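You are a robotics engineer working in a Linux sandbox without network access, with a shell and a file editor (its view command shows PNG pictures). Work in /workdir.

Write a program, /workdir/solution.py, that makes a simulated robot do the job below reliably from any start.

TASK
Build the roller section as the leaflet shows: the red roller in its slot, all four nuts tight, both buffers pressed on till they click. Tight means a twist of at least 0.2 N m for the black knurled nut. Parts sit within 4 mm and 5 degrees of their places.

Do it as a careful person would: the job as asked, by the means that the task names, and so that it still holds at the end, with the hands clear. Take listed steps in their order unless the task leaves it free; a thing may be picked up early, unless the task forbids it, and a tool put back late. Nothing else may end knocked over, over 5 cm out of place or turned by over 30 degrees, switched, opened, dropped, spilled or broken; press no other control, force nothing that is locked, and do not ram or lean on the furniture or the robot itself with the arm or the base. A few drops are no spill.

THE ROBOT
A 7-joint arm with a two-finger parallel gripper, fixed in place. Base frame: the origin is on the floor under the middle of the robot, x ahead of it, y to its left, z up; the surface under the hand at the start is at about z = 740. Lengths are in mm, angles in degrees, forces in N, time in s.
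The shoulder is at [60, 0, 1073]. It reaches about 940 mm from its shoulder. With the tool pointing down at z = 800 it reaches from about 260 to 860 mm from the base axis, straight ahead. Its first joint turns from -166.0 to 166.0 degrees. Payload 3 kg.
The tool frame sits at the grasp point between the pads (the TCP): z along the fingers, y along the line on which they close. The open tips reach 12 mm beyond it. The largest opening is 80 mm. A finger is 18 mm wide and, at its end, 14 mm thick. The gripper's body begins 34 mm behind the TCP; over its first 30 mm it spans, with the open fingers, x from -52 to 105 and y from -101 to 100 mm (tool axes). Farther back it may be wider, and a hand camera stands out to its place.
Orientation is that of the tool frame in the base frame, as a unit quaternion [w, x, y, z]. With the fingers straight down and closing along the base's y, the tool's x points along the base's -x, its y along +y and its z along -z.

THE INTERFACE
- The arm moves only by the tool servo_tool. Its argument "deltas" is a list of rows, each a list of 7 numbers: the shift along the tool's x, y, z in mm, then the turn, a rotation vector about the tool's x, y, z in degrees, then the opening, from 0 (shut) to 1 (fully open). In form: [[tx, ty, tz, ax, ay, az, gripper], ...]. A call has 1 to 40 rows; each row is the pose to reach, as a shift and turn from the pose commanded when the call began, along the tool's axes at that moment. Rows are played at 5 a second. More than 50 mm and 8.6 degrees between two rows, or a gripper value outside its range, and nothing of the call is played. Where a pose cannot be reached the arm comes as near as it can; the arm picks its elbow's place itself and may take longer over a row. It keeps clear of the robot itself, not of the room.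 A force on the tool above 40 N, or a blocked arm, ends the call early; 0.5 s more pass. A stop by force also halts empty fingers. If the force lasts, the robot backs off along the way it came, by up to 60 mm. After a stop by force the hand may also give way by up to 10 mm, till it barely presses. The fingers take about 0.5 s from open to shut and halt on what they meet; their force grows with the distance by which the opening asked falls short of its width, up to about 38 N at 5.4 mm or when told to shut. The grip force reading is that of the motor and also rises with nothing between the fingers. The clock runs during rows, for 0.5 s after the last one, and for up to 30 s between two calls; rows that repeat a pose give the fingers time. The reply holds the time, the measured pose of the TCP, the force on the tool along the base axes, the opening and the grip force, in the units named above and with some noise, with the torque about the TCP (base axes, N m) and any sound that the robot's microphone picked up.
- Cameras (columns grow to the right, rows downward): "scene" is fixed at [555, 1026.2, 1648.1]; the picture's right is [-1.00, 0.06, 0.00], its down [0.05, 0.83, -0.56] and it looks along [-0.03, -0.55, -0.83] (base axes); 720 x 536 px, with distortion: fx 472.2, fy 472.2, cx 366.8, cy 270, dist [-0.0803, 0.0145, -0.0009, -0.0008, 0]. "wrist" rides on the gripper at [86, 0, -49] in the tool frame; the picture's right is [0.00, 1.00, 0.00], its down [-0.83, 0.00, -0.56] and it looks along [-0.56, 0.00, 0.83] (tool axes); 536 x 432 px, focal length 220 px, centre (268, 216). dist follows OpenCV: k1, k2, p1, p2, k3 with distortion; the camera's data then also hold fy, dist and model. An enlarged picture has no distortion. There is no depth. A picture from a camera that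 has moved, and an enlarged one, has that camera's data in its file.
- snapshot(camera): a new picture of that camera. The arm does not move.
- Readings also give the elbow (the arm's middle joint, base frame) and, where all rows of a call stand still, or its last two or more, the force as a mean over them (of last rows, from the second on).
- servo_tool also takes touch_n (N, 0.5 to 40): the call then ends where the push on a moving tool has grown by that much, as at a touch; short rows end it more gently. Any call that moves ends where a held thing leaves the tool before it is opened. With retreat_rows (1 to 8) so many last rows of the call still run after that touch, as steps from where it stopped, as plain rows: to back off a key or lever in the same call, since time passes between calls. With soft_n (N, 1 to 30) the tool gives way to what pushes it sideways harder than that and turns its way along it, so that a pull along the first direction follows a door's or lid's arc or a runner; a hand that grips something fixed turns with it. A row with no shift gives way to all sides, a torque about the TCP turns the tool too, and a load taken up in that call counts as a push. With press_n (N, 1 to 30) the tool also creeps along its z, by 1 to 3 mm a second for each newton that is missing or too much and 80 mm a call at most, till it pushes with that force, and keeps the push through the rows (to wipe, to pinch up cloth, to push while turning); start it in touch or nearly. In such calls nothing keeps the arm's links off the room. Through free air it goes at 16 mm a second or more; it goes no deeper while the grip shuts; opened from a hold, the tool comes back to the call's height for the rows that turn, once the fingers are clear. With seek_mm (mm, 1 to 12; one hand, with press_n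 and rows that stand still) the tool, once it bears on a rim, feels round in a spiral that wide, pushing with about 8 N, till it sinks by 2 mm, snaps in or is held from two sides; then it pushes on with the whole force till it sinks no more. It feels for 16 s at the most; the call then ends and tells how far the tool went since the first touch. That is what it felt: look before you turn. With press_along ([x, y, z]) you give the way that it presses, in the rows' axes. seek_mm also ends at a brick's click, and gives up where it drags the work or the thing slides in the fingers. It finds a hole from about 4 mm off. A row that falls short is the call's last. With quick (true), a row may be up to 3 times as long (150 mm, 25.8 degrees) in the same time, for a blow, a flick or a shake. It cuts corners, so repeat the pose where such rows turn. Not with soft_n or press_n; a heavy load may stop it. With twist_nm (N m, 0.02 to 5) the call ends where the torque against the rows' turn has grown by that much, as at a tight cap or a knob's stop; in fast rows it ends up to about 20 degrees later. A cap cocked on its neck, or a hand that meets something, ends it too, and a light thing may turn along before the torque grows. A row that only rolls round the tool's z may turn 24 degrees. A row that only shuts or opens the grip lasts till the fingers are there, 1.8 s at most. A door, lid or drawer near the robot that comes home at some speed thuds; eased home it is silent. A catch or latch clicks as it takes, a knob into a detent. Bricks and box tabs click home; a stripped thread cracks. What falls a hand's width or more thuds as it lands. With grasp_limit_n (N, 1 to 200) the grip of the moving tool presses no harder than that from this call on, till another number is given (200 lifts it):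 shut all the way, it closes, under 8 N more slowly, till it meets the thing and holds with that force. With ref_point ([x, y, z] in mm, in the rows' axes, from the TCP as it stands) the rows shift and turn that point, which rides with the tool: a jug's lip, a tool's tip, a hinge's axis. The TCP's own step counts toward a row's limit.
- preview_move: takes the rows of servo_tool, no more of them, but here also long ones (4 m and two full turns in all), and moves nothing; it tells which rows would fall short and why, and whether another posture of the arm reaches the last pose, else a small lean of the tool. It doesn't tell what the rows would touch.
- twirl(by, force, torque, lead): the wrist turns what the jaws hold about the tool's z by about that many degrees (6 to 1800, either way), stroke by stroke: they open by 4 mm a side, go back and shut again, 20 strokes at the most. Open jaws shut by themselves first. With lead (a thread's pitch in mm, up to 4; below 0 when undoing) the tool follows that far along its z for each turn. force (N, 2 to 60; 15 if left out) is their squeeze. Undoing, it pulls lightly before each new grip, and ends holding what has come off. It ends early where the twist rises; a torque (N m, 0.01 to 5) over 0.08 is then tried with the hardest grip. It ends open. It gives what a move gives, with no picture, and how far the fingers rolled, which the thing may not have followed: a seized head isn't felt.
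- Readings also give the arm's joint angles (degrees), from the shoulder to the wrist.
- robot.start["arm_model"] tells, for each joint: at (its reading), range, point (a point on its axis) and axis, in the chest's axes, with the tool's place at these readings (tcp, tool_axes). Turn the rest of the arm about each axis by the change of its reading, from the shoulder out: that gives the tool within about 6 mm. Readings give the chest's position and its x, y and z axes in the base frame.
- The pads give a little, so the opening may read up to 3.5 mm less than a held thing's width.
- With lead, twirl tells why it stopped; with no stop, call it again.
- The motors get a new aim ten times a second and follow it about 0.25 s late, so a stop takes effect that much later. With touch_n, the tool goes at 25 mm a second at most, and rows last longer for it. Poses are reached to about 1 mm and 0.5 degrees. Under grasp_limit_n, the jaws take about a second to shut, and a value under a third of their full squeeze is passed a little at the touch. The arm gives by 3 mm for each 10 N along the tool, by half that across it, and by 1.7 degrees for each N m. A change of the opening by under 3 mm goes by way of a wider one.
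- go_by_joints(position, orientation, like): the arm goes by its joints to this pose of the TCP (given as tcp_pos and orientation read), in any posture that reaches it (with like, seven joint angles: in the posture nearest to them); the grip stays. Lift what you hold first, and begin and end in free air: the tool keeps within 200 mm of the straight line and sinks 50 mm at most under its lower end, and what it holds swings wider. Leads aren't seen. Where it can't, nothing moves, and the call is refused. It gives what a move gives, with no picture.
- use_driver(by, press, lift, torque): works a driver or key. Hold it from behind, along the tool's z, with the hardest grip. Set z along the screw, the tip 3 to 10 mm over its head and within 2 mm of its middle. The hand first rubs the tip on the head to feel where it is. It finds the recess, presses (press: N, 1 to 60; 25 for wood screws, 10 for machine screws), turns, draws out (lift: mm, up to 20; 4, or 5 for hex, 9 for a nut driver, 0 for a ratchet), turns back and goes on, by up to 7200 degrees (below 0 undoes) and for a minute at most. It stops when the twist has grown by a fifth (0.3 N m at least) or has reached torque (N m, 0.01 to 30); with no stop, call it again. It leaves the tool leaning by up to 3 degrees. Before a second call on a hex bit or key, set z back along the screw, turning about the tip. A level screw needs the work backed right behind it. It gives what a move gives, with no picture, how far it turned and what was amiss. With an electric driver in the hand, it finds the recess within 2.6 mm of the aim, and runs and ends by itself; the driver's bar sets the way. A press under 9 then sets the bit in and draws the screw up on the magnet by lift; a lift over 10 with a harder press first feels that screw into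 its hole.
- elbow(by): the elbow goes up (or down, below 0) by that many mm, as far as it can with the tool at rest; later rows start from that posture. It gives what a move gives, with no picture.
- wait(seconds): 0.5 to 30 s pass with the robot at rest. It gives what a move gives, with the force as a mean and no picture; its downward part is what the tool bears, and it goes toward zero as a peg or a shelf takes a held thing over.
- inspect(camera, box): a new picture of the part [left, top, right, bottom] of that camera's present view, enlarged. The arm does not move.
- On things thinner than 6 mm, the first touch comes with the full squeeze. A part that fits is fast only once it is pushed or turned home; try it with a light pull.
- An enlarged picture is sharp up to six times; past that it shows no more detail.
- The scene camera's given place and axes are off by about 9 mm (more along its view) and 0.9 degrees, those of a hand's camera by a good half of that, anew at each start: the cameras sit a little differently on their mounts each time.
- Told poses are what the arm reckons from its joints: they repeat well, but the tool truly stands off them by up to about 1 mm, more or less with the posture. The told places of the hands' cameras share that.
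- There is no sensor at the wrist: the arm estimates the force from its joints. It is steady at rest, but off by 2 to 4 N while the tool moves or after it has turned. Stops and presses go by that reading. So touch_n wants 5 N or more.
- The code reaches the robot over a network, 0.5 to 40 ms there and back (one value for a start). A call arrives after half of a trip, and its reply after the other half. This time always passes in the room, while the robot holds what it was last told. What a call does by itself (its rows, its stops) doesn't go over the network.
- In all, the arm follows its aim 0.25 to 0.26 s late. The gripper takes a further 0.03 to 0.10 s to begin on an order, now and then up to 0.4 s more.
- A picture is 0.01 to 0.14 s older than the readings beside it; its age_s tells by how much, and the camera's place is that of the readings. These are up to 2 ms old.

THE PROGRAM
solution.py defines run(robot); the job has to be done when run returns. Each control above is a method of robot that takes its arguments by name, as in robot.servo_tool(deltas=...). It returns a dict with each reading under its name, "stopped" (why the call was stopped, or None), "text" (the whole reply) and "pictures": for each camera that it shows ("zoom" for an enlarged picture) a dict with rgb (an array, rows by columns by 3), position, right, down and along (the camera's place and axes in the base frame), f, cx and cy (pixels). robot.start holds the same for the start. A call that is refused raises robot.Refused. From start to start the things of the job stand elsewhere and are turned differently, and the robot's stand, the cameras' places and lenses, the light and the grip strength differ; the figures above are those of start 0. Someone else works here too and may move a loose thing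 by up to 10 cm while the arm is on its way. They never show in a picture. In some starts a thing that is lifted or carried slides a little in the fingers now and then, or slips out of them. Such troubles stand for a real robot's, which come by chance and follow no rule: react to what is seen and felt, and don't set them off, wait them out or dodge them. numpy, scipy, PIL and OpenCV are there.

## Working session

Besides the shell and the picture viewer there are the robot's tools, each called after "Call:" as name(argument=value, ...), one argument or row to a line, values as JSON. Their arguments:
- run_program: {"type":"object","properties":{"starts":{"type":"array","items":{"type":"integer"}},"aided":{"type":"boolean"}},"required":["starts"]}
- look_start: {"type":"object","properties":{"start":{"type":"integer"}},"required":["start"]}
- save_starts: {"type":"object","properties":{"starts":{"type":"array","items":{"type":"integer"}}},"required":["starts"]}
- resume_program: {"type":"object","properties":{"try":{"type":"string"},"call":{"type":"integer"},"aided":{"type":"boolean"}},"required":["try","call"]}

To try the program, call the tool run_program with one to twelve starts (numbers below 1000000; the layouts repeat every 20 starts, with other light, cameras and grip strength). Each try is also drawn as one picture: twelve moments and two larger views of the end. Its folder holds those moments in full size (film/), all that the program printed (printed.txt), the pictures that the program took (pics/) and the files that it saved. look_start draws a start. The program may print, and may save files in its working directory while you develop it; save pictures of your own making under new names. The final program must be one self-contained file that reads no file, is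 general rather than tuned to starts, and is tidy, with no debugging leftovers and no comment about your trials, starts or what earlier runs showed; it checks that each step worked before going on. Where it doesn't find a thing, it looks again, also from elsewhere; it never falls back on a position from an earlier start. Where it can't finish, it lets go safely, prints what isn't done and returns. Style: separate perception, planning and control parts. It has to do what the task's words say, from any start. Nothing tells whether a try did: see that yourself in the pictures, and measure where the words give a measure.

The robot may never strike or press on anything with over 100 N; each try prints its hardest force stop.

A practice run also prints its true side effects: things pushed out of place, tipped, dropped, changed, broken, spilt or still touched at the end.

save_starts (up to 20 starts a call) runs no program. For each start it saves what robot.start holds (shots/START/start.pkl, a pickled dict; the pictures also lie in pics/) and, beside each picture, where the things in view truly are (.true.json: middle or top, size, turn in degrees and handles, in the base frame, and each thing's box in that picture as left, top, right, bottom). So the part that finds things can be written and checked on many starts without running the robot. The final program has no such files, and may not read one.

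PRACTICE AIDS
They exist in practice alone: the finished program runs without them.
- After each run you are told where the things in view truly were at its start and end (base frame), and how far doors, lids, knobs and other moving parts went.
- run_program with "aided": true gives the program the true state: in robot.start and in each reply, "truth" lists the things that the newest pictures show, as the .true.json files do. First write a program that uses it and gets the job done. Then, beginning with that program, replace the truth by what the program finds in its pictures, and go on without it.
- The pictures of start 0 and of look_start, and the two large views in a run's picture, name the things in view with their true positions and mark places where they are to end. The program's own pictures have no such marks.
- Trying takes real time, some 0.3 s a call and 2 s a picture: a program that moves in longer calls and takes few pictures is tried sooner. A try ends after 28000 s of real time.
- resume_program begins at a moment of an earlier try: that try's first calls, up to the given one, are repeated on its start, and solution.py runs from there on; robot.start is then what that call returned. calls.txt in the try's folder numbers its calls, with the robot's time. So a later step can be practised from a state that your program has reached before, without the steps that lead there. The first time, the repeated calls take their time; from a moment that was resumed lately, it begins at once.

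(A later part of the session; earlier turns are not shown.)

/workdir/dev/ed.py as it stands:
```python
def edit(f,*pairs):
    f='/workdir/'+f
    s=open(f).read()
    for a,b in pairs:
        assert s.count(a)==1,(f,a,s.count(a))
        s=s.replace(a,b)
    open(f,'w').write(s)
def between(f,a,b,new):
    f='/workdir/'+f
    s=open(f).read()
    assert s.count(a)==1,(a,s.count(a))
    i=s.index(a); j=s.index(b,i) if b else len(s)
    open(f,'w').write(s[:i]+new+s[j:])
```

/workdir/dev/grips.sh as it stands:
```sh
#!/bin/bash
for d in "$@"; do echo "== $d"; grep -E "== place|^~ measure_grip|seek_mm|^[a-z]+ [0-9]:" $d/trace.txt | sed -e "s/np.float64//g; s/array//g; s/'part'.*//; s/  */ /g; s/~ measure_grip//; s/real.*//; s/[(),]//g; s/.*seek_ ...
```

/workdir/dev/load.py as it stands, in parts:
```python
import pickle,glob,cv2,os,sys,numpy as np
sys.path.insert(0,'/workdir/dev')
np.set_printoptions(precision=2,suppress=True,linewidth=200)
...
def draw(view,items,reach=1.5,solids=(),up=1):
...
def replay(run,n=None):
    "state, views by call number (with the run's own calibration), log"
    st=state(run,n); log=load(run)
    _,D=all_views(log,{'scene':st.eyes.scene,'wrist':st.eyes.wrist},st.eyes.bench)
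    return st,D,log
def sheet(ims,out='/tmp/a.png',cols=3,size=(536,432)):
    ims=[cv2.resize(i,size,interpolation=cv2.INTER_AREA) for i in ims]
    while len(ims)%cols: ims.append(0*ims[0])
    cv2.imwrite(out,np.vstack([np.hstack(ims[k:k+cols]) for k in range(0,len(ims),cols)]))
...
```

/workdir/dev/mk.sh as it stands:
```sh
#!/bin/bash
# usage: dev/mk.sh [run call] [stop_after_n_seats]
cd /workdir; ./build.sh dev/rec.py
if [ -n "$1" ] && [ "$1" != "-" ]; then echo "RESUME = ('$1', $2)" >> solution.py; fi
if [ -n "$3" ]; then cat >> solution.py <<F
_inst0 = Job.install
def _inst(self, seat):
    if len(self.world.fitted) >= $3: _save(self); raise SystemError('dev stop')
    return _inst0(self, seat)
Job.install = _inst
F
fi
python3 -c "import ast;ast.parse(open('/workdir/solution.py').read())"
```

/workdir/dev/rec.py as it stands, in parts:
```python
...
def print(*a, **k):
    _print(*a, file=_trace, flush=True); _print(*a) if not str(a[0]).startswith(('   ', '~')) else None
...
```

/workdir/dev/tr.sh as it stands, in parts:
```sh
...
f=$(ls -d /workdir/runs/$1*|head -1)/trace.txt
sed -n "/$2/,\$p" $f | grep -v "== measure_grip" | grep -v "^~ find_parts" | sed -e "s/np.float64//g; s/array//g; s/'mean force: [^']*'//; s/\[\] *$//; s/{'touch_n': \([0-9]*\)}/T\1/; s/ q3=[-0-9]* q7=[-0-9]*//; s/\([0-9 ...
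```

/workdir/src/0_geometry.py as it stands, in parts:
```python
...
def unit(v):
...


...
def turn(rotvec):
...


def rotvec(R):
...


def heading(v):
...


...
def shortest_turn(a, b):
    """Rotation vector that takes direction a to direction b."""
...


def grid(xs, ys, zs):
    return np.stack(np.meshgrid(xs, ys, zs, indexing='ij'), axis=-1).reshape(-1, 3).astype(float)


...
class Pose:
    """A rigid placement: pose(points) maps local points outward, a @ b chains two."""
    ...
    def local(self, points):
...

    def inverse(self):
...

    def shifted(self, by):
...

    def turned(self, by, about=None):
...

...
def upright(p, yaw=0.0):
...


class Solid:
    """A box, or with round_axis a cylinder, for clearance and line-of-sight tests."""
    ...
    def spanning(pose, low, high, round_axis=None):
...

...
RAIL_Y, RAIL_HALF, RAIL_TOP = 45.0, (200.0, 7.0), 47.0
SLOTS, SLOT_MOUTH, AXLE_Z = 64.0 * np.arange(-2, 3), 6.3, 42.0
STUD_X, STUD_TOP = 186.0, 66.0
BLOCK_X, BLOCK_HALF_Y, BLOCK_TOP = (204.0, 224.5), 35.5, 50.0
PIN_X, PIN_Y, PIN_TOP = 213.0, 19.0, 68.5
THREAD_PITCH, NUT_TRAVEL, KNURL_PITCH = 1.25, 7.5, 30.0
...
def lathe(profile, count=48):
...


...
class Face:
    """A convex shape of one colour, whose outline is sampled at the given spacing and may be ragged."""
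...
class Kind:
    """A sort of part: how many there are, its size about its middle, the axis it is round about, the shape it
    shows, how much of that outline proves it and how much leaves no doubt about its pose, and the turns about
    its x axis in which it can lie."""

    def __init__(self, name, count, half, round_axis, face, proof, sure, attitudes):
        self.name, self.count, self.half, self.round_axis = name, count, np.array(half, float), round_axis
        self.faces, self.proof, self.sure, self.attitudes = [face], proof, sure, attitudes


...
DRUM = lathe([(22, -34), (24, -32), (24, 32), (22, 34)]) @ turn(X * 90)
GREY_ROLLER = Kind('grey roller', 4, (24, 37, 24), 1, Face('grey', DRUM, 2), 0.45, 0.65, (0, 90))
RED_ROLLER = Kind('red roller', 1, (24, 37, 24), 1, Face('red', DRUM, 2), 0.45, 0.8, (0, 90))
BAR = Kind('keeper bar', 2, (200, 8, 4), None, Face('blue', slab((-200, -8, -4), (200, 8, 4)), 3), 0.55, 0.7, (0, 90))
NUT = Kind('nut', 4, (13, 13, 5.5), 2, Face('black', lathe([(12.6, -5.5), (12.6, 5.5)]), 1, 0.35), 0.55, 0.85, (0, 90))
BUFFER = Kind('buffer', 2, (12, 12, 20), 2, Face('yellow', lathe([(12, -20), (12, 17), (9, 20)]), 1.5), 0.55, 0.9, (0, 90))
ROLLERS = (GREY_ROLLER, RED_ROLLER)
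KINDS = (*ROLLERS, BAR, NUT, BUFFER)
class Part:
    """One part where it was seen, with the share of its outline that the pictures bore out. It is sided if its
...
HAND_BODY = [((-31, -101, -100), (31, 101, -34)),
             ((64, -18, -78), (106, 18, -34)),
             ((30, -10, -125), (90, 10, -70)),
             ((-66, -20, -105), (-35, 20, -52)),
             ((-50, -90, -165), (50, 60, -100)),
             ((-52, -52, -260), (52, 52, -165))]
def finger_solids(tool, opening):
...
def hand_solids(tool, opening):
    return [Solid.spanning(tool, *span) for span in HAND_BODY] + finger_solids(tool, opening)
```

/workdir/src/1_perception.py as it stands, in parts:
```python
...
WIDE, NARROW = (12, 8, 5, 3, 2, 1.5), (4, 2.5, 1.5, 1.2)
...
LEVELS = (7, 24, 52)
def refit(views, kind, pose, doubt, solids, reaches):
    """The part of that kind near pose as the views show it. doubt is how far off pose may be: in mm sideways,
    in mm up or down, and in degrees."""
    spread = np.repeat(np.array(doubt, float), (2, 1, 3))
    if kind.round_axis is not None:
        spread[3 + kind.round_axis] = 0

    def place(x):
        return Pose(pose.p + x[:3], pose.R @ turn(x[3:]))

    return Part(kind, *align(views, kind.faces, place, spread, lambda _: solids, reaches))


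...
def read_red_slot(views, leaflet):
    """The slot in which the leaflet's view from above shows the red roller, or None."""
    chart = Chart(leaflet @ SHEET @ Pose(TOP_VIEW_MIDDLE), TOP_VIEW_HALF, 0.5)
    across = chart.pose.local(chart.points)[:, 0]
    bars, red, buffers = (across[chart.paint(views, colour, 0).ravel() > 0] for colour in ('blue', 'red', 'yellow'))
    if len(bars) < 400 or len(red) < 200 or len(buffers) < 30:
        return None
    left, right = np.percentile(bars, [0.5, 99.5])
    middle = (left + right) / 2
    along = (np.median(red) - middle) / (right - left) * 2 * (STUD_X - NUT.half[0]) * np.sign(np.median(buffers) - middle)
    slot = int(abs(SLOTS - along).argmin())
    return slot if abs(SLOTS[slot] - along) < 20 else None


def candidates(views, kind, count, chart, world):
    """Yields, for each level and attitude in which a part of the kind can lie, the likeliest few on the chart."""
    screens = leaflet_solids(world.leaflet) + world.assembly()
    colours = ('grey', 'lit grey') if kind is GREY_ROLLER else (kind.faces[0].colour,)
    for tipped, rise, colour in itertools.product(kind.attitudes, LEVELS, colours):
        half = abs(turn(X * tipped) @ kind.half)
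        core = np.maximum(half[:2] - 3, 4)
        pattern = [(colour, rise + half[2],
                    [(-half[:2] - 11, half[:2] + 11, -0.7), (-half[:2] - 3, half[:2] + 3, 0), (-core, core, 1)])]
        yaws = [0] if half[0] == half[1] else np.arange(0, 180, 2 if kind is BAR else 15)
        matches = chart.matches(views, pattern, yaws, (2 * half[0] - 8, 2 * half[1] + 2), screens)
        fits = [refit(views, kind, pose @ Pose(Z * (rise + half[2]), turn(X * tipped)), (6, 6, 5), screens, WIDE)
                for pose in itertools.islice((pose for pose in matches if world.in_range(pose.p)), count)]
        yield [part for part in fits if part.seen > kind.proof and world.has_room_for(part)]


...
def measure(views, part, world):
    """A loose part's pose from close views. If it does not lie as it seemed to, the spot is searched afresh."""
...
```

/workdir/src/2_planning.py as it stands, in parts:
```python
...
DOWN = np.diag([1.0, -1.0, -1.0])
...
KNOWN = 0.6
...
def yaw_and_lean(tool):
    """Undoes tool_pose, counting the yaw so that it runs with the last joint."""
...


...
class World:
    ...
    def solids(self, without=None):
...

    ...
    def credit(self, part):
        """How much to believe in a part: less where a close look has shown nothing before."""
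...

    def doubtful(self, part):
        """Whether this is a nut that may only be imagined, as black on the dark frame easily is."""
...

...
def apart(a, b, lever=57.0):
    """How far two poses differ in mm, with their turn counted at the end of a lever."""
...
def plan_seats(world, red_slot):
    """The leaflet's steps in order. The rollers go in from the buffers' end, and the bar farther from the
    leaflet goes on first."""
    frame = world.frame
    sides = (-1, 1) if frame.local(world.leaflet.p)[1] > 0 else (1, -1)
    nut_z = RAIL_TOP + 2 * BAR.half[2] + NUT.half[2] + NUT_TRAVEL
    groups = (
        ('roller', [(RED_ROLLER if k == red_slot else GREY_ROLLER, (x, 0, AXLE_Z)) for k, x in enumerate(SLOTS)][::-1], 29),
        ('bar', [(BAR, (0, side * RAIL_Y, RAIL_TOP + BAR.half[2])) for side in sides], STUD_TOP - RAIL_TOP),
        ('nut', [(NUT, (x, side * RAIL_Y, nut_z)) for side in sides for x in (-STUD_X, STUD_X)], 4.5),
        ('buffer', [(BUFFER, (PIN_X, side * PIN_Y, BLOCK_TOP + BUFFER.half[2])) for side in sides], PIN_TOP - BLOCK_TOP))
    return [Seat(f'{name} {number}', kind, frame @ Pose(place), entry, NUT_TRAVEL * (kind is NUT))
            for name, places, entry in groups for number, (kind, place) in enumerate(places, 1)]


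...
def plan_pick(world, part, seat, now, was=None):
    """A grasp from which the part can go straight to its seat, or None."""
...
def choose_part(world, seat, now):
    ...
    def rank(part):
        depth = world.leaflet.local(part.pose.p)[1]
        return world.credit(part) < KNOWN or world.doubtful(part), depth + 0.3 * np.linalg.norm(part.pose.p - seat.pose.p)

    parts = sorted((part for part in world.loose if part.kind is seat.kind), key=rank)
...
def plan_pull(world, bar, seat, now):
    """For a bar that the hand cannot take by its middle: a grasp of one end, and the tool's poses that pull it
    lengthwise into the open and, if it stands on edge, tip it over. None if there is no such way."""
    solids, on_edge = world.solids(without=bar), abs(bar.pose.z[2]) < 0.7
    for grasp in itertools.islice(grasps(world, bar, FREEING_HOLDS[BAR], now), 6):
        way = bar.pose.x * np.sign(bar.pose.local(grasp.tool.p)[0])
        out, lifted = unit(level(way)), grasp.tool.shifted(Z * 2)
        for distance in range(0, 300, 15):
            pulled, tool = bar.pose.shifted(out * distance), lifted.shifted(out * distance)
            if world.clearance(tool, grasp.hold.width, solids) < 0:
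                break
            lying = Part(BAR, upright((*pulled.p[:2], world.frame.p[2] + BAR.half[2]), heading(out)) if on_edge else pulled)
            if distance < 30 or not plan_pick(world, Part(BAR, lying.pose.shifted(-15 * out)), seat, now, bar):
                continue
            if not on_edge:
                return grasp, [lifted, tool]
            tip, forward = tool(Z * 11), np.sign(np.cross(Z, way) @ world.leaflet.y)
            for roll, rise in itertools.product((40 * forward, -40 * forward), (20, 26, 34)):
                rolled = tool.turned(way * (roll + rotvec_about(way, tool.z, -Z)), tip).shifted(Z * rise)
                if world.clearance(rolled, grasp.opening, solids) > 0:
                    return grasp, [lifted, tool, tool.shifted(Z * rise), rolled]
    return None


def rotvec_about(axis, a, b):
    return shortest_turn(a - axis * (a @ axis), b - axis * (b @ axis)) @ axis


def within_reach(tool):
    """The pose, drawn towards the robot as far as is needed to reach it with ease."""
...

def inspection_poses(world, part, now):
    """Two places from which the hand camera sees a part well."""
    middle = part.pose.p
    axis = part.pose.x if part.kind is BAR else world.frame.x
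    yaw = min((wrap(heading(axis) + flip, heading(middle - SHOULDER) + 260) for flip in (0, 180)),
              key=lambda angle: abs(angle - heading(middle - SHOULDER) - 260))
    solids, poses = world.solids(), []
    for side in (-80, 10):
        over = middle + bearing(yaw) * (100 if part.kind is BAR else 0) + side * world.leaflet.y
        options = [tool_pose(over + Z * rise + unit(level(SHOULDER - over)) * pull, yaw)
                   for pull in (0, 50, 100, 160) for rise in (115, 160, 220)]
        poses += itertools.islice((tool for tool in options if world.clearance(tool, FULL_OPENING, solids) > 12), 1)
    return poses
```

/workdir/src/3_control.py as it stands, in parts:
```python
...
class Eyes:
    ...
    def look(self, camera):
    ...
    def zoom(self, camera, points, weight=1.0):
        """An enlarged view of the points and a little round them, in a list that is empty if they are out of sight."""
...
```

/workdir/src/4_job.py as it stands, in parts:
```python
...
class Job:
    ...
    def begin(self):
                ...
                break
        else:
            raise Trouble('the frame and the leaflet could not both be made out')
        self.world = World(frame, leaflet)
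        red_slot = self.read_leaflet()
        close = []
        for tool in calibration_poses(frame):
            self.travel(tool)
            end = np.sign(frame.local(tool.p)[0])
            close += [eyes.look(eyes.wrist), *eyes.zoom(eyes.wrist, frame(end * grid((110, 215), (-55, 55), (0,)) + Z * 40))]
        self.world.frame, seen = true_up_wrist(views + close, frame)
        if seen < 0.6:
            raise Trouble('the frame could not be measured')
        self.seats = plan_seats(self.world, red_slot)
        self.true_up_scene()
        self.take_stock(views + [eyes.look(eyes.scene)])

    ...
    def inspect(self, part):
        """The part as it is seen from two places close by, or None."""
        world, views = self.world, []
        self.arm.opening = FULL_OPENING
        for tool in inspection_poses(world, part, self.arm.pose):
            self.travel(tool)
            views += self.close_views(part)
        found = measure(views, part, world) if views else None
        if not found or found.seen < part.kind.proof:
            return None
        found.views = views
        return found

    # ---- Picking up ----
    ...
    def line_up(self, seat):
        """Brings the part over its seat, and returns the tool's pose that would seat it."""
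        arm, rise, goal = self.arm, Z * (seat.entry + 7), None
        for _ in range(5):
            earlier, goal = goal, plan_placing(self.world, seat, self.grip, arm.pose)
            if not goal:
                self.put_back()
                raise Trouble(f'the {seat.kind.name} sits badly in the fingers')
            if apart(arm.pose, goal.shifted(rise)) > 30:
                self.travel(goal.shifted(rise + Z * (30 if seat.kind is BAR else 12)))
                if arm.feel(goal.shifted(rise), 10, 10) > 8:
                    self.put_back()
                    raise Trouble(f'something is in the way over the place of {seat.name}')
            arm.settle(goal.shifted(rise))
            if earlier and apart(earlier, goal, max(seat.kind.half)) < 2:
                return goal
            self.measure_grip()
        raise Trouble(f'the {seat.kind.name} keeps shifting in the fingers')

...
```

```bash
cd /workdir; awk '/== make_way/{f=1} f{print; n++} n>135{exit}' runs/042_start120/trace.txt | grep -v "== measure_grip" | sed -e "s/np.float64//g; s/array//g; s/'mean force: [^']*'//; s/\[\] *$//; s/{'touch_n': \([0-9]*\)}/T\1/; s/ q3=[-0-9]* q7=[-0-9]*//; s/\([0-9]\.[0-9][0-9]\)[0-9]*/\1/g; s/  */ /g" | cut -c1-170 | tail -n +22
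```

```text
 #152 servo n=7 p=[490.8, 337.8, 876.5] F=[0.3, 1.1, -1.3] M=0.01 w=80.0 t=262.9 
~ measure keeper bar [428.68 415.44 759.18] x[-0.71 0.71 -0. ] z[-0. 0. 1.] seen 0.98 (0.4s)
~ plan_pick tool [405.28 437.3 769.12] yaw/lean ((315.07), ([ 4.24, -4.25, 0. ])) open 32.0 w 16 (0.1s)
 #156 servo n=7 p=[400.3, 432.4, 839.4] F=[0.3, 0.2, -1.4] M=0.04 w=80.0 t=265.2 
 #157 servo n=6 T10 p=[403.4, 435.5, 793.6] F=[1.5, 0.9, 1.2] M=-0.01 w=31.8 t=267.9 
~ last look [-0.04 -0.04 -1.16]
 #159 servo n=10 T7 p=[404.9, 436.7, 768.3] F=[-1.9, -0.2, 0.1] M=0.06 w=31.8 t=270.5 
 #160 servo n=3 {'grasp_limit_n': 200} p=[405.8, 437.1, 768.3] F=[-1.5, -0.3, 0.1] M=0.01 w=15.8 t=271.8 
 #161 servo n=6 p=[405.9, 437.2, 793.2] F=[-0.2, 0.2, -4.6] M=-0.01 w=15.8 t=273.5 
 #162 servo n=6 p=[405.6, 438.0, 838.1] F=[0.0, -0.4, -1.8] M=0.07 w=15.8 t=275.2 
~ == place bar 1 real 215
 #163 servo n=10 p=[566.7, 492.8, 857.0] F=[-2.0, 0.3, -2.8] M=0.05 w=15.8 t=277.9 
 #164 servo n=7 T10 p=[566.3, 492.7, 826.8] F=[0.5, -1.0, 1.5] M=0.05 w=15.8 t=280.1 
 #165 servo n=3 p=[566.3, 492.7, 826.9] F=[0.5, -0.9, 1.1] M=0.06 w=15.8 t=281.2 
~ measure_grip (([32.16, 0.37, 10.73]), ([-0.07, 0.22, -0.01]), 'part', ([588.81, 469.94, 816.27]))
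 #170 servo n=3 p=[566.4, 492.6, 827.6] F=[0.7, -1.1, 0.9] M=0.04 w=15.8 t=282.4 
 #171 servo n=12 T7 p=[566.4, 493.4, 811.7] F=[0.3, -0.1, -2.6] M=0.1 w=15.4 t=285.4 
~ measure_grip (([31.96, 0.39, 11.29]), ([-0.2 , 1.99, 0.13]), 'part', ([588.81, 470.31, 800.48]))
 #176 servo n=6 p=[566.1, 493.0, 830.7] F=[-0.4, -0.6, -3.8] M=-0.12 w=15.4 t=287.2 
bar 1: bar 1 did not go down into its place
~ == recover bar 1 real 225
 #177 servo n=3 {'grasp_limit_n': 200} p=[566.1, 493.0, 830.6] F=[-0.4, -0.5, -3.8] M=-0.11 w=15.4 t=288.3 
 #178 servo n=7 T25 p=[566.1, 493.3, 869.9] F=[2.6, 1.6, -0.6] M=-0.01 w=15.4 t=290.8 
~ == place bar 1 real 227
 #179 servo n=3 p=[566.5, 492.8, 856.8] F=[1.1, 1.1, 0.4] M=0.12 w=15.4 t=292.0 
 #180 servo n=6 T10 p=[566.3, 493.5, 826.9] F=[-0.6, -0.5, -1.5] M=0.09 w=15.4 t=294.1 
 #181 servo n=3 p=[566.1, 493.4, 827.6] F=[-0.4, -0.4, -3.0] M=0.08 w=15.4 t=295.2 
~ measure_grip (([31.55, 0.41, 12.69]), ([-0.31, 2.15, 0.11]), 'part', ([588.76, 470.25, 815.87]))
 #186 servo n=3 p=[566.1, 493.4, 828.1] F=[-0.1, -0.3, -3.2] M=0.14 w=15.4 t=296.5 
~ measure_grip (([31.14, 0.41, 14.67]), ([-0.29, 2.14, 0.11]), 'part', ([588.49, 470.52, 814.38]))
 #191 servo n=3 p=[567.6, 492.4, 830.7] F=[0.3, -0.8, -3.9] M=-0.03 w=15.4 t=297.7 
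~ measure_grip (([31.55, 0.23, 13.23]), ([-0.38, 1.47, 0.2 ]), 'part', ([589.98, 469.96, 818.84]))
 #196 servo n=3 p=[566.8, 492.9, 829.3] F=[0.8, -0.8, -1.7] M=-0.07 w=15.4 t=299.0 
~ measure_grip (([31.37, 0.1 , 12.34]), ([-0.38, 0.96, 0.27]), 'part', ([589.14, 470.18, 817.59]))
 #201 servo n=3 p=[566.8, 492.8, 828.9] F=[-0.1, -0.3, -2.0] M=-0.01 w=15.4 t=300.3 
~ measure_grip (([31.25, 0.14, 12.47]), ([-0.4 , 1.12, 0.25]), 'part', ([589.01, 470.37, 816.92]))
bar 1: the keeper bar keeps shifting in the fingers
~ == recover bar 1 real 244
 #206 servo n=3 {'grasp_limit_n': 200} p=[566.8, 492.7, 828.8] F=[0.0, -0.1, -2.1] M=-0.01 w=15.4 t=301.5 
 #207 servo n=8 T25 p=[566.8, 492.8, 869.7] F=[-0.7, 0.5, -2.0] M=-0.05 w=15.4 t=304.1 
~ == place bar 1 real 246
 #208 servo n=3 p=[566.8, 492.2, 858.9] F=[-0.9, 1.1, -0.6] M=0.05 w=15.4 t=305.3 
 #209 servo n=7 T10 p=[567.0, 492.4, 828.7] F=[0.7, 0.0, -0.1] M=0.05 w=15.4 t=307.5 
 #210 servo n=3 p=[566.9, 492.4, 828.8] F=[0.8, -0.2, -0.3] M=0.06 w=15.4 t=308.6 
~ measure_grip (([31.47, 0.4 , 13.79]), ([-0.43, 2.13, 0.13]), 'part', ([588.94, 469.87, 815.76]))
 #215 servo n=3 p=[566.1, 493.7, 829.8] F=[0.2, -0.6, -2.0] M=-0.04 w=15.4 t=309.9 
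~ measure_grip (([31.58, 0.14, 12.41]), ([-0.47, 1.12, 0.25]), 'part', ([588.48, 470.85, 818.75]))
 #220 servo n=3 p=[566.6, 492.4, 828.6] F=[1.1, -0.8, -2.0] M=-0.07 w=15.4 t=311.1 
~ measure_grip (([31.7 , 0.42, 12.73]), ([-0.5 , 2.2 , 0.12]), 'part', ([588.65, 469.48, 816.56]))
 #225 servo n=3 p=[566.0, 493.3, 828.0] F=[1.4, -1.9, -1.5] M=-0.02 w=15.4 t=312.4 
~ measure_grip (([32.01, 0.1 , 11.21]), ([-0.75, 0.87, 0.27]), 'part', ([588.77, 470.64, 818.03]))
 #230 servo n=3 p=[566.1, 493.1, 827.6] F=[1.2, -2.3, -1.1] M=-0.02 w=15.4 t=313.6 
~ measure_grip (([31.89, 0.18, 11.94]), ([-0.83, 1.16, 0.24]), 'part', ([589.05, 470.49, 816.37]))
bar 1: the keeper bar keeps shifting in the fingers
~ == recover bar 1 real 262
 #235 servo n=3 {'grasp_limit_n': 200} p=[566.1, 493.1, 827.6] F=[1.5, -2.5, -0.9] M=-0.01 w=15.4 t=314.9 
 #236 servo n=8 T25 p=[565.8, 493.1, 870.4] F=[-1.0, 1.1, -1.6] M=-0.12 w=15.4 t=317.5 
~ == place bar 1 real 264
 #237 servo n=3 p=[566.7, 493.1, 858.6] F=[0.2, 1.5, -3.0] M=-0.04 w=15.4 t=318.7 
 #238 servo n=7 T10 p=[566.5, 492.9, 827.7] F=[-1.1, -0.6, -0.2] M=0.09 w=15.4 t=320.9 
 #239 servo n=3 p=[566.6, 493.0, 827.9] F=[-1.5, -0.3, -0.5] M=0.1 w=15.4 t=322.0 
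~ measure_grip (([31.73, 0.18, 12.24]), ([-0.78, 1.2 , 0.24]), 'part', ([589.23, 470.2 , 816.27]))
 #244 servo n=3 p=[566.7, 492.9, 828.5] F=[-1.6, -0.3, -0.7] M=0.07 w=15.4 t=323.3 
 #245 servo n=12 T7 p=[566.1, 492.8, 812.4] F=[0.6, -0.2, -0.3] M=-0.13 w=15.4 t=326.2 
~ measure_grip (([31.87, 0.43, 12.67]), ([-0.67, 2.25, 0.16]), 'part', ([588.26, 469.73, 800.25]))
 #250 servo n=5 T7 p=[566.0, 492.9, 811.4] F=[-0.6, 0.1, -1.3] M=-0.04 w=15.4 t=327.8 
 #251 servo n=8 T7 p=[566.0, 492.8, 806.4] F=[-0.3, -0.3, -1.0] M=0.07 w=15.4 t=329.9 
 #252 servo n=3 {'grasp_limit_n': 200} p=[566.0, 492.8, 806.4] F=[-0.3, 0.0, 0.0] M=0.04 w=24.4 t=331.3 
 #253 servo n=10 p=[565.8, 492.2, 865.8] F=[0.3, 0.9, -2.0] M=-0.07 w=24.4 t=333.8 
~ locate keeper bar (([-1.4 , 0.31, -0.91]), ([ 0.52, -0.03, -0.15]), (0.99))
~ == make_way bar 2 real 277
 #258 servo n=11 p=[558.1, 439.3, 810.1] F=[0.7, 0.9, -0.7] M=0.1 w=80.0 t=336.8 
 #259 servo n=3 {'grasp_limit_n': 12} p=[558.0, 439.3, 810.2] F=[0.8, 1.0, -0.9] M=0.08 w=67.8 t=338.5 
 #260 servo n=3 {'grasp_limit_n': 200} p=[558.0, 439.3, 810.2] F=[0.7, 0.8, -0.8] M=0.12 w=80.0 t=339.8 
 #261 servo n=8 p=[512.5, 484.6, 810.0] F=[0.1, 0.1, 0.4] M=-0.01 w=80.0 t=342.0 
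 #262 servo n=3 {'grasp_limit_n': 12} p=[512.7, 484.5, 810.2] F=[-0.2, -0.5, -0.2] M=0.03 w=67.8 t=343.7 
 #263 servo n=3 {'grasp_limit_n': 200} p=[512.7, 484.5, 810.2] F=[-0.1, 0.3, -0.7] M=0.03 w=80.0 t=345.1 
 #264 servo n=11 p=[603.9, 394.0, 810.3] F=[1.1, 0.3, -0.1] M=0.12 w=80.0 t=347.9 
 #265 servo n=3 {'grasp_limit_n': 12} p=[604.0, 394.2, 810.5] F=[1.4, 0.1, 1.6] M=0.09 w=67.8 t=349.6 
 #266 servo n=3 {'grasp_limit_n': 200} p=[603.7, 394.1, 809.8] F=[0.9, -0.2, -0.5] M=0.14 w=80.0 t=350.9 
 #267 servo n=14 p=[467.1, 528.9, 809.8] F=[2.2, -1.9, -1.4] M=0.06 w=80.0 t=354.4 
 #268 servo n=3 {'grasp_limit_n': 12} p=[466.8, 529.9, 809.9] F=[1.3, -0.7, -0.8] M=0.1 w=67.8 t=356.3 
 #269 servo n=3 {'grasp_limit_n': 200} p=[466.8, 529.8, 809.9] F=[1.3, -0.4, -1.5] M=0.12 w=80.0 t=357.6 
 #270 servo n=17 p=[649.6, 349.4, 810.0] F=[0.6, 0.2, -0.2] M=0.12 w=80.0 t=361.7 
 #271 servo n=3 {'grasp_limit_n': 12} p=[649.2, 349.1, 810.0] F=[0.6, -0.1, -0.3] M=0.11 w=67.8 t=363.4 
 #272 servo n=3 {'grasp_limit_n': 200} p=[649.3, 349.1, 810.0] F=[0.5, 0.0, -0.1] M=0.08 w=80.0 t=364.7 
 #273 servo n=6 p=[649.8, 348.6, 855.0] F=[-0.4, -1.0, -2.8] M=0.01 w=80.0 t=366.4 
~ state 273
~ == fetch bar 2 real 291
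~ plan_pick None (1.5s)
 #274 servo n=8 p=[507.6, 357.5, 874.1] F=[0.8, 0.2, -1.5] M=0.07 w=80.0 t=369.0 
 #278 servo n=6 p=[444.6, 294.0, 873.9] F=[1.2, 1.6, -0.6] M=-0.05 w=80.0 t=370.8 
~ measure keeper bar [384.58 375.48 756.1 ] x[ 0.67 -0.74 -0. ] z[ 0. -0. 1.] seen 0.98 (1.0s)
~ plan_pick None (1.5s)
~ == pull_clear real 299
~ plan_pick None (0.9s)
~ plan_pick None (0.9s)
~ plan_pick None (0.7s)
~ plan_pick None (0.8s)
~ plan_pick None (1.0s)
~ plan_pick None (1.0s)
```

```bash
cd /workdir/dev; cat v.py; cat > /tmp/t.py <<'E'
import sys; sys.path.insert(0,'/workdir/dev')
from load import *
st,D,log=replay('042_start120',160)
ims=[]
for grp,(p,rv) in ((range(211,215),([31.47,0.4,13.79],[-0.43,2.13,0.13])),(range(216,220),([31.58,0.14,12.41],[-0.47,1.12,0.25]))):
    vs=[D[i] for i in grp]
    print([(v.camera.name,v.zoom) for v in vs], vs[0].tool.p, yaw_and_lean(vs[0].tool))
    tool=vs[0].tool
    for v in vs:
        if v.camera.name=='scene': v.weight=0.03
    for pitch in (0,1,2,3):
        start=tool@Pose([31.5,0.3,13],DOWN@turn(Y*pitch))
        f=refit(vs,BAR,start,(0.7,4,2),st.world.solids(),WIDE)
        g=tool.inverse()@f.pose
        print(pitch,g.p,rotvec(DOWN@g.R),f.pose.x,f.seen)
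    ims+=[draw(v,[(f.pose,BAR.faces)],1.5,st.world.solids()) for v in vs]
sheet(ims,cols=4,size=(450,360))
E
python3 /tmp/t.py
```

```text
from load import *
import sys
st,D,log=replay(sys.argv[1],int(sys.argv[2]))
ks=[int(a) for a in sys.argv[3:]]
sheet([np.clip(D[k].rgb[...,::-1],0,255).astype(np.uint8) for k in ks if k in D],cols=3 if len(ks)>4 else 2, size=(536,432) if len(ks)>4 else (720,560))
print([ (k,D[k].camera.name) for k in ks if k in D])
[('wrist', False), ('wrist', True), ('scene', True), ('scene', True)] [566.88 492.61 828.85] (np.float64(314.81878117523644), array([-0.68, -1.07,  0.  ]))
0 [31.52  0.4  11.41] [-0.11  2.09  0.11] [ 0.71 -0.71 -0.01] 0.9556451612903226
1 [31.52  0.4  11.46] [-0.11  2.11  0.11] [ 0.71 -0.71 -0.02] 0.9637096774193549
2 [31.52  0.4  11.51] [-0.1   2.14  0.11] [ 0.71 -0.71 -0.02] 0.9637096774193549
3 [31.52  0.4  11.55] [-0.1   2.16  0.1 ] [ 0.71 -0.71 -0.02] 0.9637096774193549
[('wrist', False), ('wrist', True), ('scene', True), ('scene', True)] [566.03 493.54 829.94] (np.float64(314.8892657167867), array([-1.34, -1.77,  0.  ]))
0 [31.63  0.13  9.6 ] [-0.23  0.96  0.25] [ 0.71 -0.71  0.02] 0.9879518072289156
1 [31.63  0.13  9.59] [-0.22  0.96  0.25] [ 0.71 -0.71  0.02] 0.9919678714859438
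2 [31.55  0.36 11.1 ] [-0.15  2.03  0.12] [ 0.71 -0.71  0.  ] 0.9554655870445344
3 [31.63  0.13  9.59] [-0.22  1.    0.25] [ 0.71 -0.71  0.02] 0.9959839357429718
```

View /tmp/a.png

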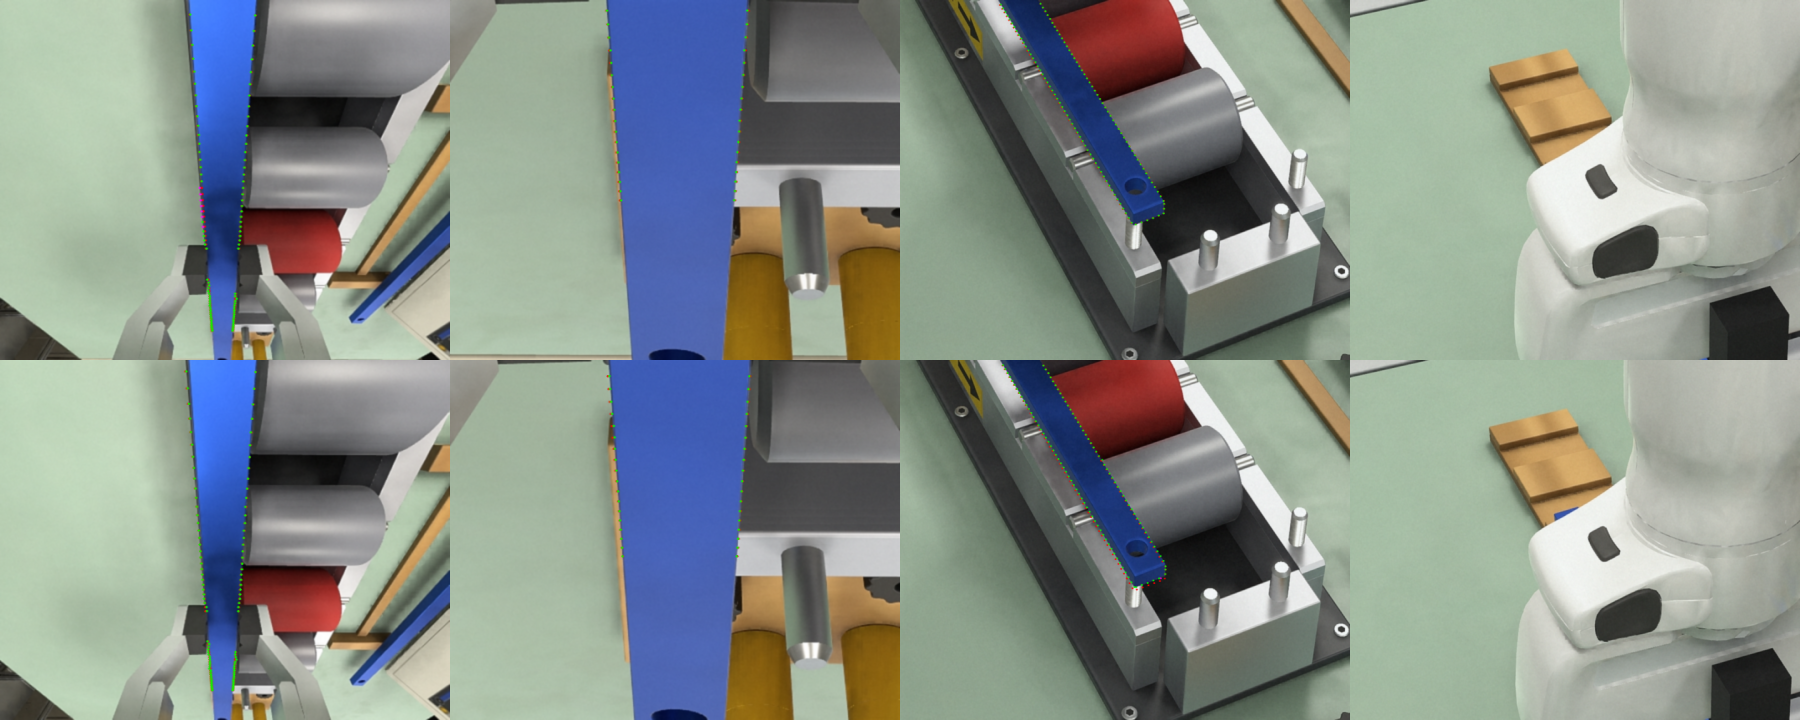

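```bash
cd /workdir/dev && python3 - <<'E'
from ed import *
edit('src/2_planning.py',
("""                rolled = tool.turned(way * (roll + rotvec_about(way, tool.z, -Z)), tip).shifted(Z * rise)
""","""                spine = unit(2 * BAR.half[0] * way + Z * rise)
                rolled = tool.turned(spine * (roll + rotvec_about(way, tool.z, -Z)), tip).shifted(Z * rise)
"""))
edit('src/4_job.py',
("""        for _ in range(5):
            earlier, goal = goal,""","""        for looks in range(5):
            earlier, goal = goal,"""),
("apart(earlier, goal, max(seat.kind.half)) < 2:","apart(earlier, goal, max(seat.kind.half)) < 2 * looks:"))
E
cd /workdir; cp -r src backup/src_042; awk 'length>120{print FILENAME": "FNR": "length}' src/*.py; python3 - <<'E'
import ast,re,collections
s=''.join(open(f'/workdir/src/{f}').read() for f in sorted(__import__('os').listdir('/workdir/src')) if f.endswith('.py'))
t=ast.parse(s)
cnt=collections.Counter(re.findall(r'[A-Za-z_]\w*',s))
names=set()
for n in ast.walk(t):
    if isinstance(n,(ast.FunctionDef,ast.ClassDef)): names.add(n.name)
    if isinstance(n,ast.Name) and isinstance(n.ctx,ast.Store): names.add(n.id)
    if isinstance(n,ast.Attribute) and isinstance(n.ctx,ast.Store): names.add(n.attr)
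print('used once:',[n for n in names if cnt[n]<2])
for f in ast.walk(t):
    if isinstance(f,ast.FunctionDef):
        used={n.id for n in ast.walk(f) if isinstance(n,ast.Name) and isinstance(n.ctx,ast.Load)}
        st={n.id for n in ast.walk(f) if isinstance(n,ast.Name) and isinstance(n.ctx,ast.Store)}|{a.arg for a in f.args.args}
        u=[x for x in st-used if x not in('self','_')]
        if u: print(f.name,u)
loads={n.attr for n in ast.walk(t) if isinstance(n,ast.Attribute) and isinstance(n.ctx,ast.Load)}
print({n.attr for n in ast.walk(t) if isinstance(n,ast.Attribute) and isinstance(n.ctx,ast.Store)}-loads)
E
```

```text
src/0_geometry.py: 216: 123
src/1_perception.py: 345: 122
src/2_planning.py: 225: 124
src/2_planning.py: 228: 121
src/2_planning.py: 366: 122
src/2_planning.py: 412: 124
src/4_job.py: 44: 125
used once: ['__call__', '__matmul__']
inspection_poses ['now']
lower_roller ['seat']
lower_nut ['seat']
lower_buffer ['seat']
set()
```

```bash
cd /workdir; for f in runs/0{27,28,29,30,31,32,33,34,35,36,37,42}_*/printed.txt; do grep -H -E "slipped out|left the fingers|left the tool" $f | sed 's/printed.txt//' | cut -c1-90; done 2>/dev/null; cat dev/drop.py dev/mkdrop.sh
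```

```text
runs/027_start44/:buffer 1: a move was stopped: stopped in row 8: the held thing left the 
runs/027_start58/:roller 2: a move was stopped: stopped in row 6: the held thing left the 
runs/027_start58/:roller 4: a move was stopped: stopped in row 10: the held thing left the
runs/027_start60/:roller 1: a move was stopped: stopped in row 12: the held thing left the
runs/027_start60/:nut 1: a move was stopped: stopped in row 7: the held thing left the too
runs/032_start24/:roller 2: the grey roller has left the fingers
runs/032_start25/:roller 2: a move was stopped: stopped in row 8: the held thing left the 
runs/032_start28/:roller 2: the grey roller has left the fingers
runs/033_start25/:roller 1: the grey roller has left the fingers
runs/033_start25/:roller 2: a move was stopped: stopped in row 30: the held thing left the
runs/033_start26/:roller 5: a move was stopped: stopped in row 13: the held thing left the
runs/034_start24/:roller 4: a move was stopped: stopped in row 6: the held thing left the 
runs/034_start25/:roller 3: a move was stopped: stopped in row 13: the held thing left the
runs/034_start26/:roller 4: a move was stopped: stopped in row 6: the held thing left the 
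runs/034_start27/:roller 2: a move was stopped: stopped in row 6: the held thing left the 
runs/036_start24/:nut 1: a move was stopped: stopped in row 6: the held thing left the too
runs/037_start104/:nut 2: a move was stopped: stopped in row 10: the held thing left the t
runs/037_start105/:roller 5: a move was stopped: stopped in row 24: the held thing left th
runs/037_start105/:nut 1: a move was stopped: stopped in row 38: the held thing left the t
runs/037_start105/:nut 2: a move was stopped: stopped in row 6: the held thing left the to
runs/037_start107/:roller 3: a move was stopped: stopped in row 6: the held thing left the
runs/037_start108/:roller 1: a move was stopped: stopped in row 6: the held thing left the
runs/037_start108/:roller 5: a move was stopped: stopped in row 14: the held thing left th
runs/037_start109/:roller 5: the grey roller has left the fingers
runs/037_start110/:roller 2: a move was stopped: stopped in row 8: the held thing left the
runs/037_start110/:nut 2: a move was stopped: stopped in row 11: the held thing left the t
runs/037_start110/:nut 3: a move was stopped: stopped in row 37: the held thing left the t
runs/037_start111/:nut 2: a move was stopped: stopped in row 13: the held thing left the t
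runs/042_start118/:roller 3: the part slipped out of the fingers
runs/042_start123/:roller 5: the part slipped out of the fingers
runs/042_start123/:nut 3: the part slipped out of the fingers


# ---- dev drop harness ----
import random as _rnd
_rnd.seed(None)
_drop = {'left': None, 'done': collections.Counter()}
_play0, _grasp0, _fetch1, _letgo0 = Arm.play, Job.grasp, Job.fetch, Job.let_go
def _fetch2(self, seat):
    _drop['seat'] = seat; _drop['left'] = None
    _fetch1(self, seat)
    if self.grip and _drop['done'][seat.name] < DROPS.get(seat.name.split()[0], 0):
        goal = plan_placing(self.world, seat, self.grip, self.arm.pose)
        n = len(self.world.route(self.arm.pose, goal.shifted(Z * (seat.entry + 19)), self.arm.width, self.grip.load()))
        _drop['left'] = _rnd.randint(0, 12 if seat.kind is BAR else n + 1)
def _play(self, poses, **guards):
    k = _drop['left']
    if k is None or 'touch_n' in guards and k > 0 and len(poses) <= k: 
        if k is not None: _drop['left'] = 0
        return _play0(self, poses, **guards)
    if k >= len(poses):
        _drop['left'] -= len(poses); return _play0(self, poses, **guards)
    _drop['left'] = None; _drop['done'][_drop['seat'].name] += 1
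    if k > 36: _play0(self, poses[:k - 5]); poses, k = poses[k - 5:], 5
    poses = (poses + poses[-1:] * 3)[:k + 2]
    rows = [[float(v) for v in (*self.aim.local(p.p), *rotvec(self.aim.R.T @ p.R), 0 if i < k else min((self.width + 12) / 80, 1))] for i, p in enumerate(poses)]
    self.note(self.robot.servo_tool(deltas=rows))
    print('DROP', _drop['seat'].name, 'at', poses[k].p.round())
    _play0(self, [self.aim] * 3)
    self.stopped = 'harness'
    return False
def _letgo(self):
    _drop['left'] = None; return _letgo0(self)
Arm.play, Job.fetch, Job.let_go = _play, _fetch2, _letgo
_seats0 = plan_seats
def plan_seats(world, slot):
    return [s for s in _seats0(world, slot) if s.name.split()[0] in ONLY]
_exam0 = Job.examine
def _exam(self, part):
    _exam0(self, part)
    if _drop['done'][_drop['seat'].name]: print('  found', part.kind.name, 'frame', self.world.frame.local(part.pose.p).round(), 'axes up', (part.pose.R.T @ Z).round(2), 'seen %.2f' % part.seen)
Job.examine = _exam
def _skip(self, seat):
    if seat.kind is NUT: self.world.fitted.append(seat.part); seat.part.pose = seat.pose
    else: _check0(self, seat)
_check0 = Job.check
Job.tighten, Job.check = (lambda self, seat: None), _skip
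ATTEMPTS = 6
#!/bin/bash
# dev/mkdrop.sh "{'buffer':2}" "('buffer',)"
cd /workdir; dev/mk.sh; cat dev/drop.py >> solution.py; echo "DROPS, ONLY = $1, $2" >> solution.py
```

```bash
cd /workdir/dev && python3 - <<'E'
from ed import *
edit('src/0_geometry.py',
("""NUT = Kind('nut', 4, (13, 13, 5.5), 2, Face('black', lathe([(12.6, -5.5), (12.6, 5.5)]), 1, 0.35), 0.55, 0.85, (0, 90))
BUFFER = Kind('buffer', 2, (12, 12, 20), 2, Face('yellow', lathe([(12, -20), (12, 17), (9, 20)]), 1.5), 0.55, 0.9, (0, 90))
""","""NUT = Kind('nut', 4, (13, 13, 5.5), 2, Face('black', lathe([(12.6, -5.5), (12.6, 5.5)]), 1, 0.35), 0.55, 0.85)
BUFFER = Kind('buffer', 2, (12, 12, 20), 2, Face('yellow', lathe([(12, -20), (12, 17), (9, 20)]), 1.5), 0.55, 0.9)
"""),
("0.45, 0.65, (0, 90))","0.45, 0.65)"),("0.45, 0.8, (0, 90))","0.45, 0.8)"),("0.55, 0.7, (0, 90))","0.55, 0.7)"),
('''shows, how much of that outline proves it and how much leaves no doubt about its pose, and the turns about
    its x axis in which it can lie."""''','''shows, how much of that outline proves it, and how much leaves no doubt about its pose."""'''),
("face, proof, sure, attitudes):","face, proof, sure):"),
("self.faces, self.proof, self.sure, self.attitudes = [face], proof, sure, attitudes","self.faces, self.proof, self.sure = [face], proof, sure"),
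("""    return [Solid.spanning(tool, *span) for span in HAND_BODY] + finger_solids(tool, opening)


""","""    return [Solid.spanning(tool, *span) for span in HAND_BODY] + finger_solids(tool, opening)

"""))
edit('src/1_perception.py',
("itertools.product(kind.attitudes, LEVELS, colours)","itertools.product((0, 90), LEVELS, colours)"),
("""    middle = (left + right) / 2
    along = (np.median(red) - middle) / (right - left) * 2 * (STUD_X - NUT.half[0]) * np.sign(np.median(buffers) - middle)
""","""    middle, scale = (left + right) / 2, 2 * (STUD_X - NUT.half[0]) / (right - left)
    along = (np.median(red) - middle) * scale * np.sign(np.median(buffers) - middle)
"""),
('''in mm up or down, and in degrees."""
''','''in mm up or down, and in degrees."""
    if not views:
        return Part(kind, pose)
'''))
edit('src/2_planning.py',
("""    nut_z = RAIL_TOP + 2 * BAR.half[2] + NUT.half[2] + NUT_TRAVEL
    groups = (
        ('roller', [(RED_ROLLER if k == red_slot else GREY_ROLLER, (x, 0, AXLE_Z)) for k, x in enumerate(SLOTS)][::-1], 29),
        ('bar', [(BAR, (0, side * RAIL_Y, RAIL_TOP + BAR.half[2])) for side in sides], STUD_TOP - RAIL_TOP),
        ('nut', [(NUT, (x, side * RAIL_Y, nut_z)) for side in sides for x in (-STUD_X, STUD_X)], 4.5),
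        ('buffer', [(BUFFER, (PIN_X, side * PIN_Y, BLOCK_TOP + BUFFER.half[2])) for side in sides], PIN_TOP - BLOCK_TOP))
""","""    nut_z = RAIL_TOP + 2 * BAR.half[2] + NUT.half[2] + NUT_TRAVEL
    rollers = [(RED_ROLLER if k == red_slot else GREY_ROLLER, (x, 0, AXLE_Z)) for k, x in enumerate(SLOTS)]
    bars = [(BAR, (0, side * RAIL_Y, RAIL_TOP + BAR.half[2])) for side in sides]
    nuts = [(NUT, (x, side * RAIL_Y, nut_z)) for side in sides for x in (-STUD_X, STUD_X)]
    buffers = [(BUFFER, (PIN_X, side * PIN_Y, BLOCK_TOP + BUFFER.half[2])) for side in sides]
    groups = (('roller', rollers[::-1], 29), ('bar', bars, STUD_TOP - RAIL_TOP),
              ('nut', nuts, 4.5), ('buffer', buffers, PIN_TOP - BLOCK_TOP))
"""),
("""        depth = world.leaflet.local(part.pose.p)[1]
        return world.credit(part) < KNOWN or world.doubtful(part), depth + 0.3 * np.linalg.norm(part.pose.p - seat.pose.p)
""","""        depth, distance = world.leaflet.local(part.pose.p)[1], np.linalg.norm(part.pose.p - seat.pose.p)
        return world.credit(part) < KNOWN or world.doubtful(part), depth + 0.3 * distance
"""),
("""            lying = Part(BAR, upright((*pulled.p[:2], world.frame.p[2] + BAR.half[2]), heading(out)) if on_edge else pulled)
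            if distance < 30 or not plan_pick(world, Part(BAR, lying.pose.shifted(-15 * out)), seat, now, bar):
""","""            lying = upright((*pulled.p[:2], world.frame.p[2] + BAR.half[2]), heading(out)) if on_edge else pulled
            if distance < 30 or not plan_pick(world, Part(BAR, lying.shifted(-15 * out)), seat, now, bar):
"""),
("def inspection_poses(world, part, now):","def inspection_poses(world, part):"),
("""def rotvec_about(axis, a, b):
    return shortest_turn(a - axis * (a @ axis), b - axis * (b @ axis)) @ axis


""",""),
("rotvec_about(way, tool.z, -Z)","angle_about(way, tool.z, -Z)"))
edit('src/0_geometry.py',
('''def grid(xs, ys, zs):''','''def angle_about(axis, a, b):
    """How far to turn about the axis to bring direction a in line with direction b."""
    return shortest_turn(a - axis * (a @ axis), b - axis * (b @ axis)) @ axis


def grid(xs, ys, zs):'''))
edit('src/4_job.py',
("""            end = np.sign(frame.local(tool.p)[0])
            close += [eyes.look(eyes.wrist), *eyes.zoom(eyes.wrist, frame(end * grid((110, 215), (-55, 55), (0,)) + Z * 40))]
""","""            end = np.sign(frame.local(tool.p)[0]) * grid((110, 215), (-55, 55), (0,))
            close += [eyes.look(eyes.wrist), *eyes.zoom(eyes.wrist, frame(end + Z * 40))]
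"""),
("inspection_poses(world, part, self.arm.pose)","inspection_poses(world, part)"),
("""        found = measure(views, part, world) if views else None
        if not found or found.seen < part.kind.proof:
            return None
        found.views = views
        return found
""","""        found = measure(views, part, world)
        found.views = views
        return found if found.seen >= part.kind.proof else None
"""))
E
cd /workdir; awk 'length>120{print FILENAME": "FNR": "length}' src/*.py; grep -n "attitudes\|inspection_poses" dev/*.py | head
```

```text
dev/p6.py:5:    ps=inspection_poses(w,p,st.arm.pose); print(p.pose.p,[(q.p,yaw_and_lean(q)[0],w.clearance(q,80,w.solids())) for q in ps])
dev/p6.py:7:g=inspection_poses(w,part[1],st.arm.pose)[0]
```

```bash
cd /workdir; dev/mkdrop.sh "{'bar':1}" "('roller','bar',)"; python3 -c "import ast;ast.parse(open('solution.py').read())" && echo ok
```

```text
1942 solution.py
ok
```

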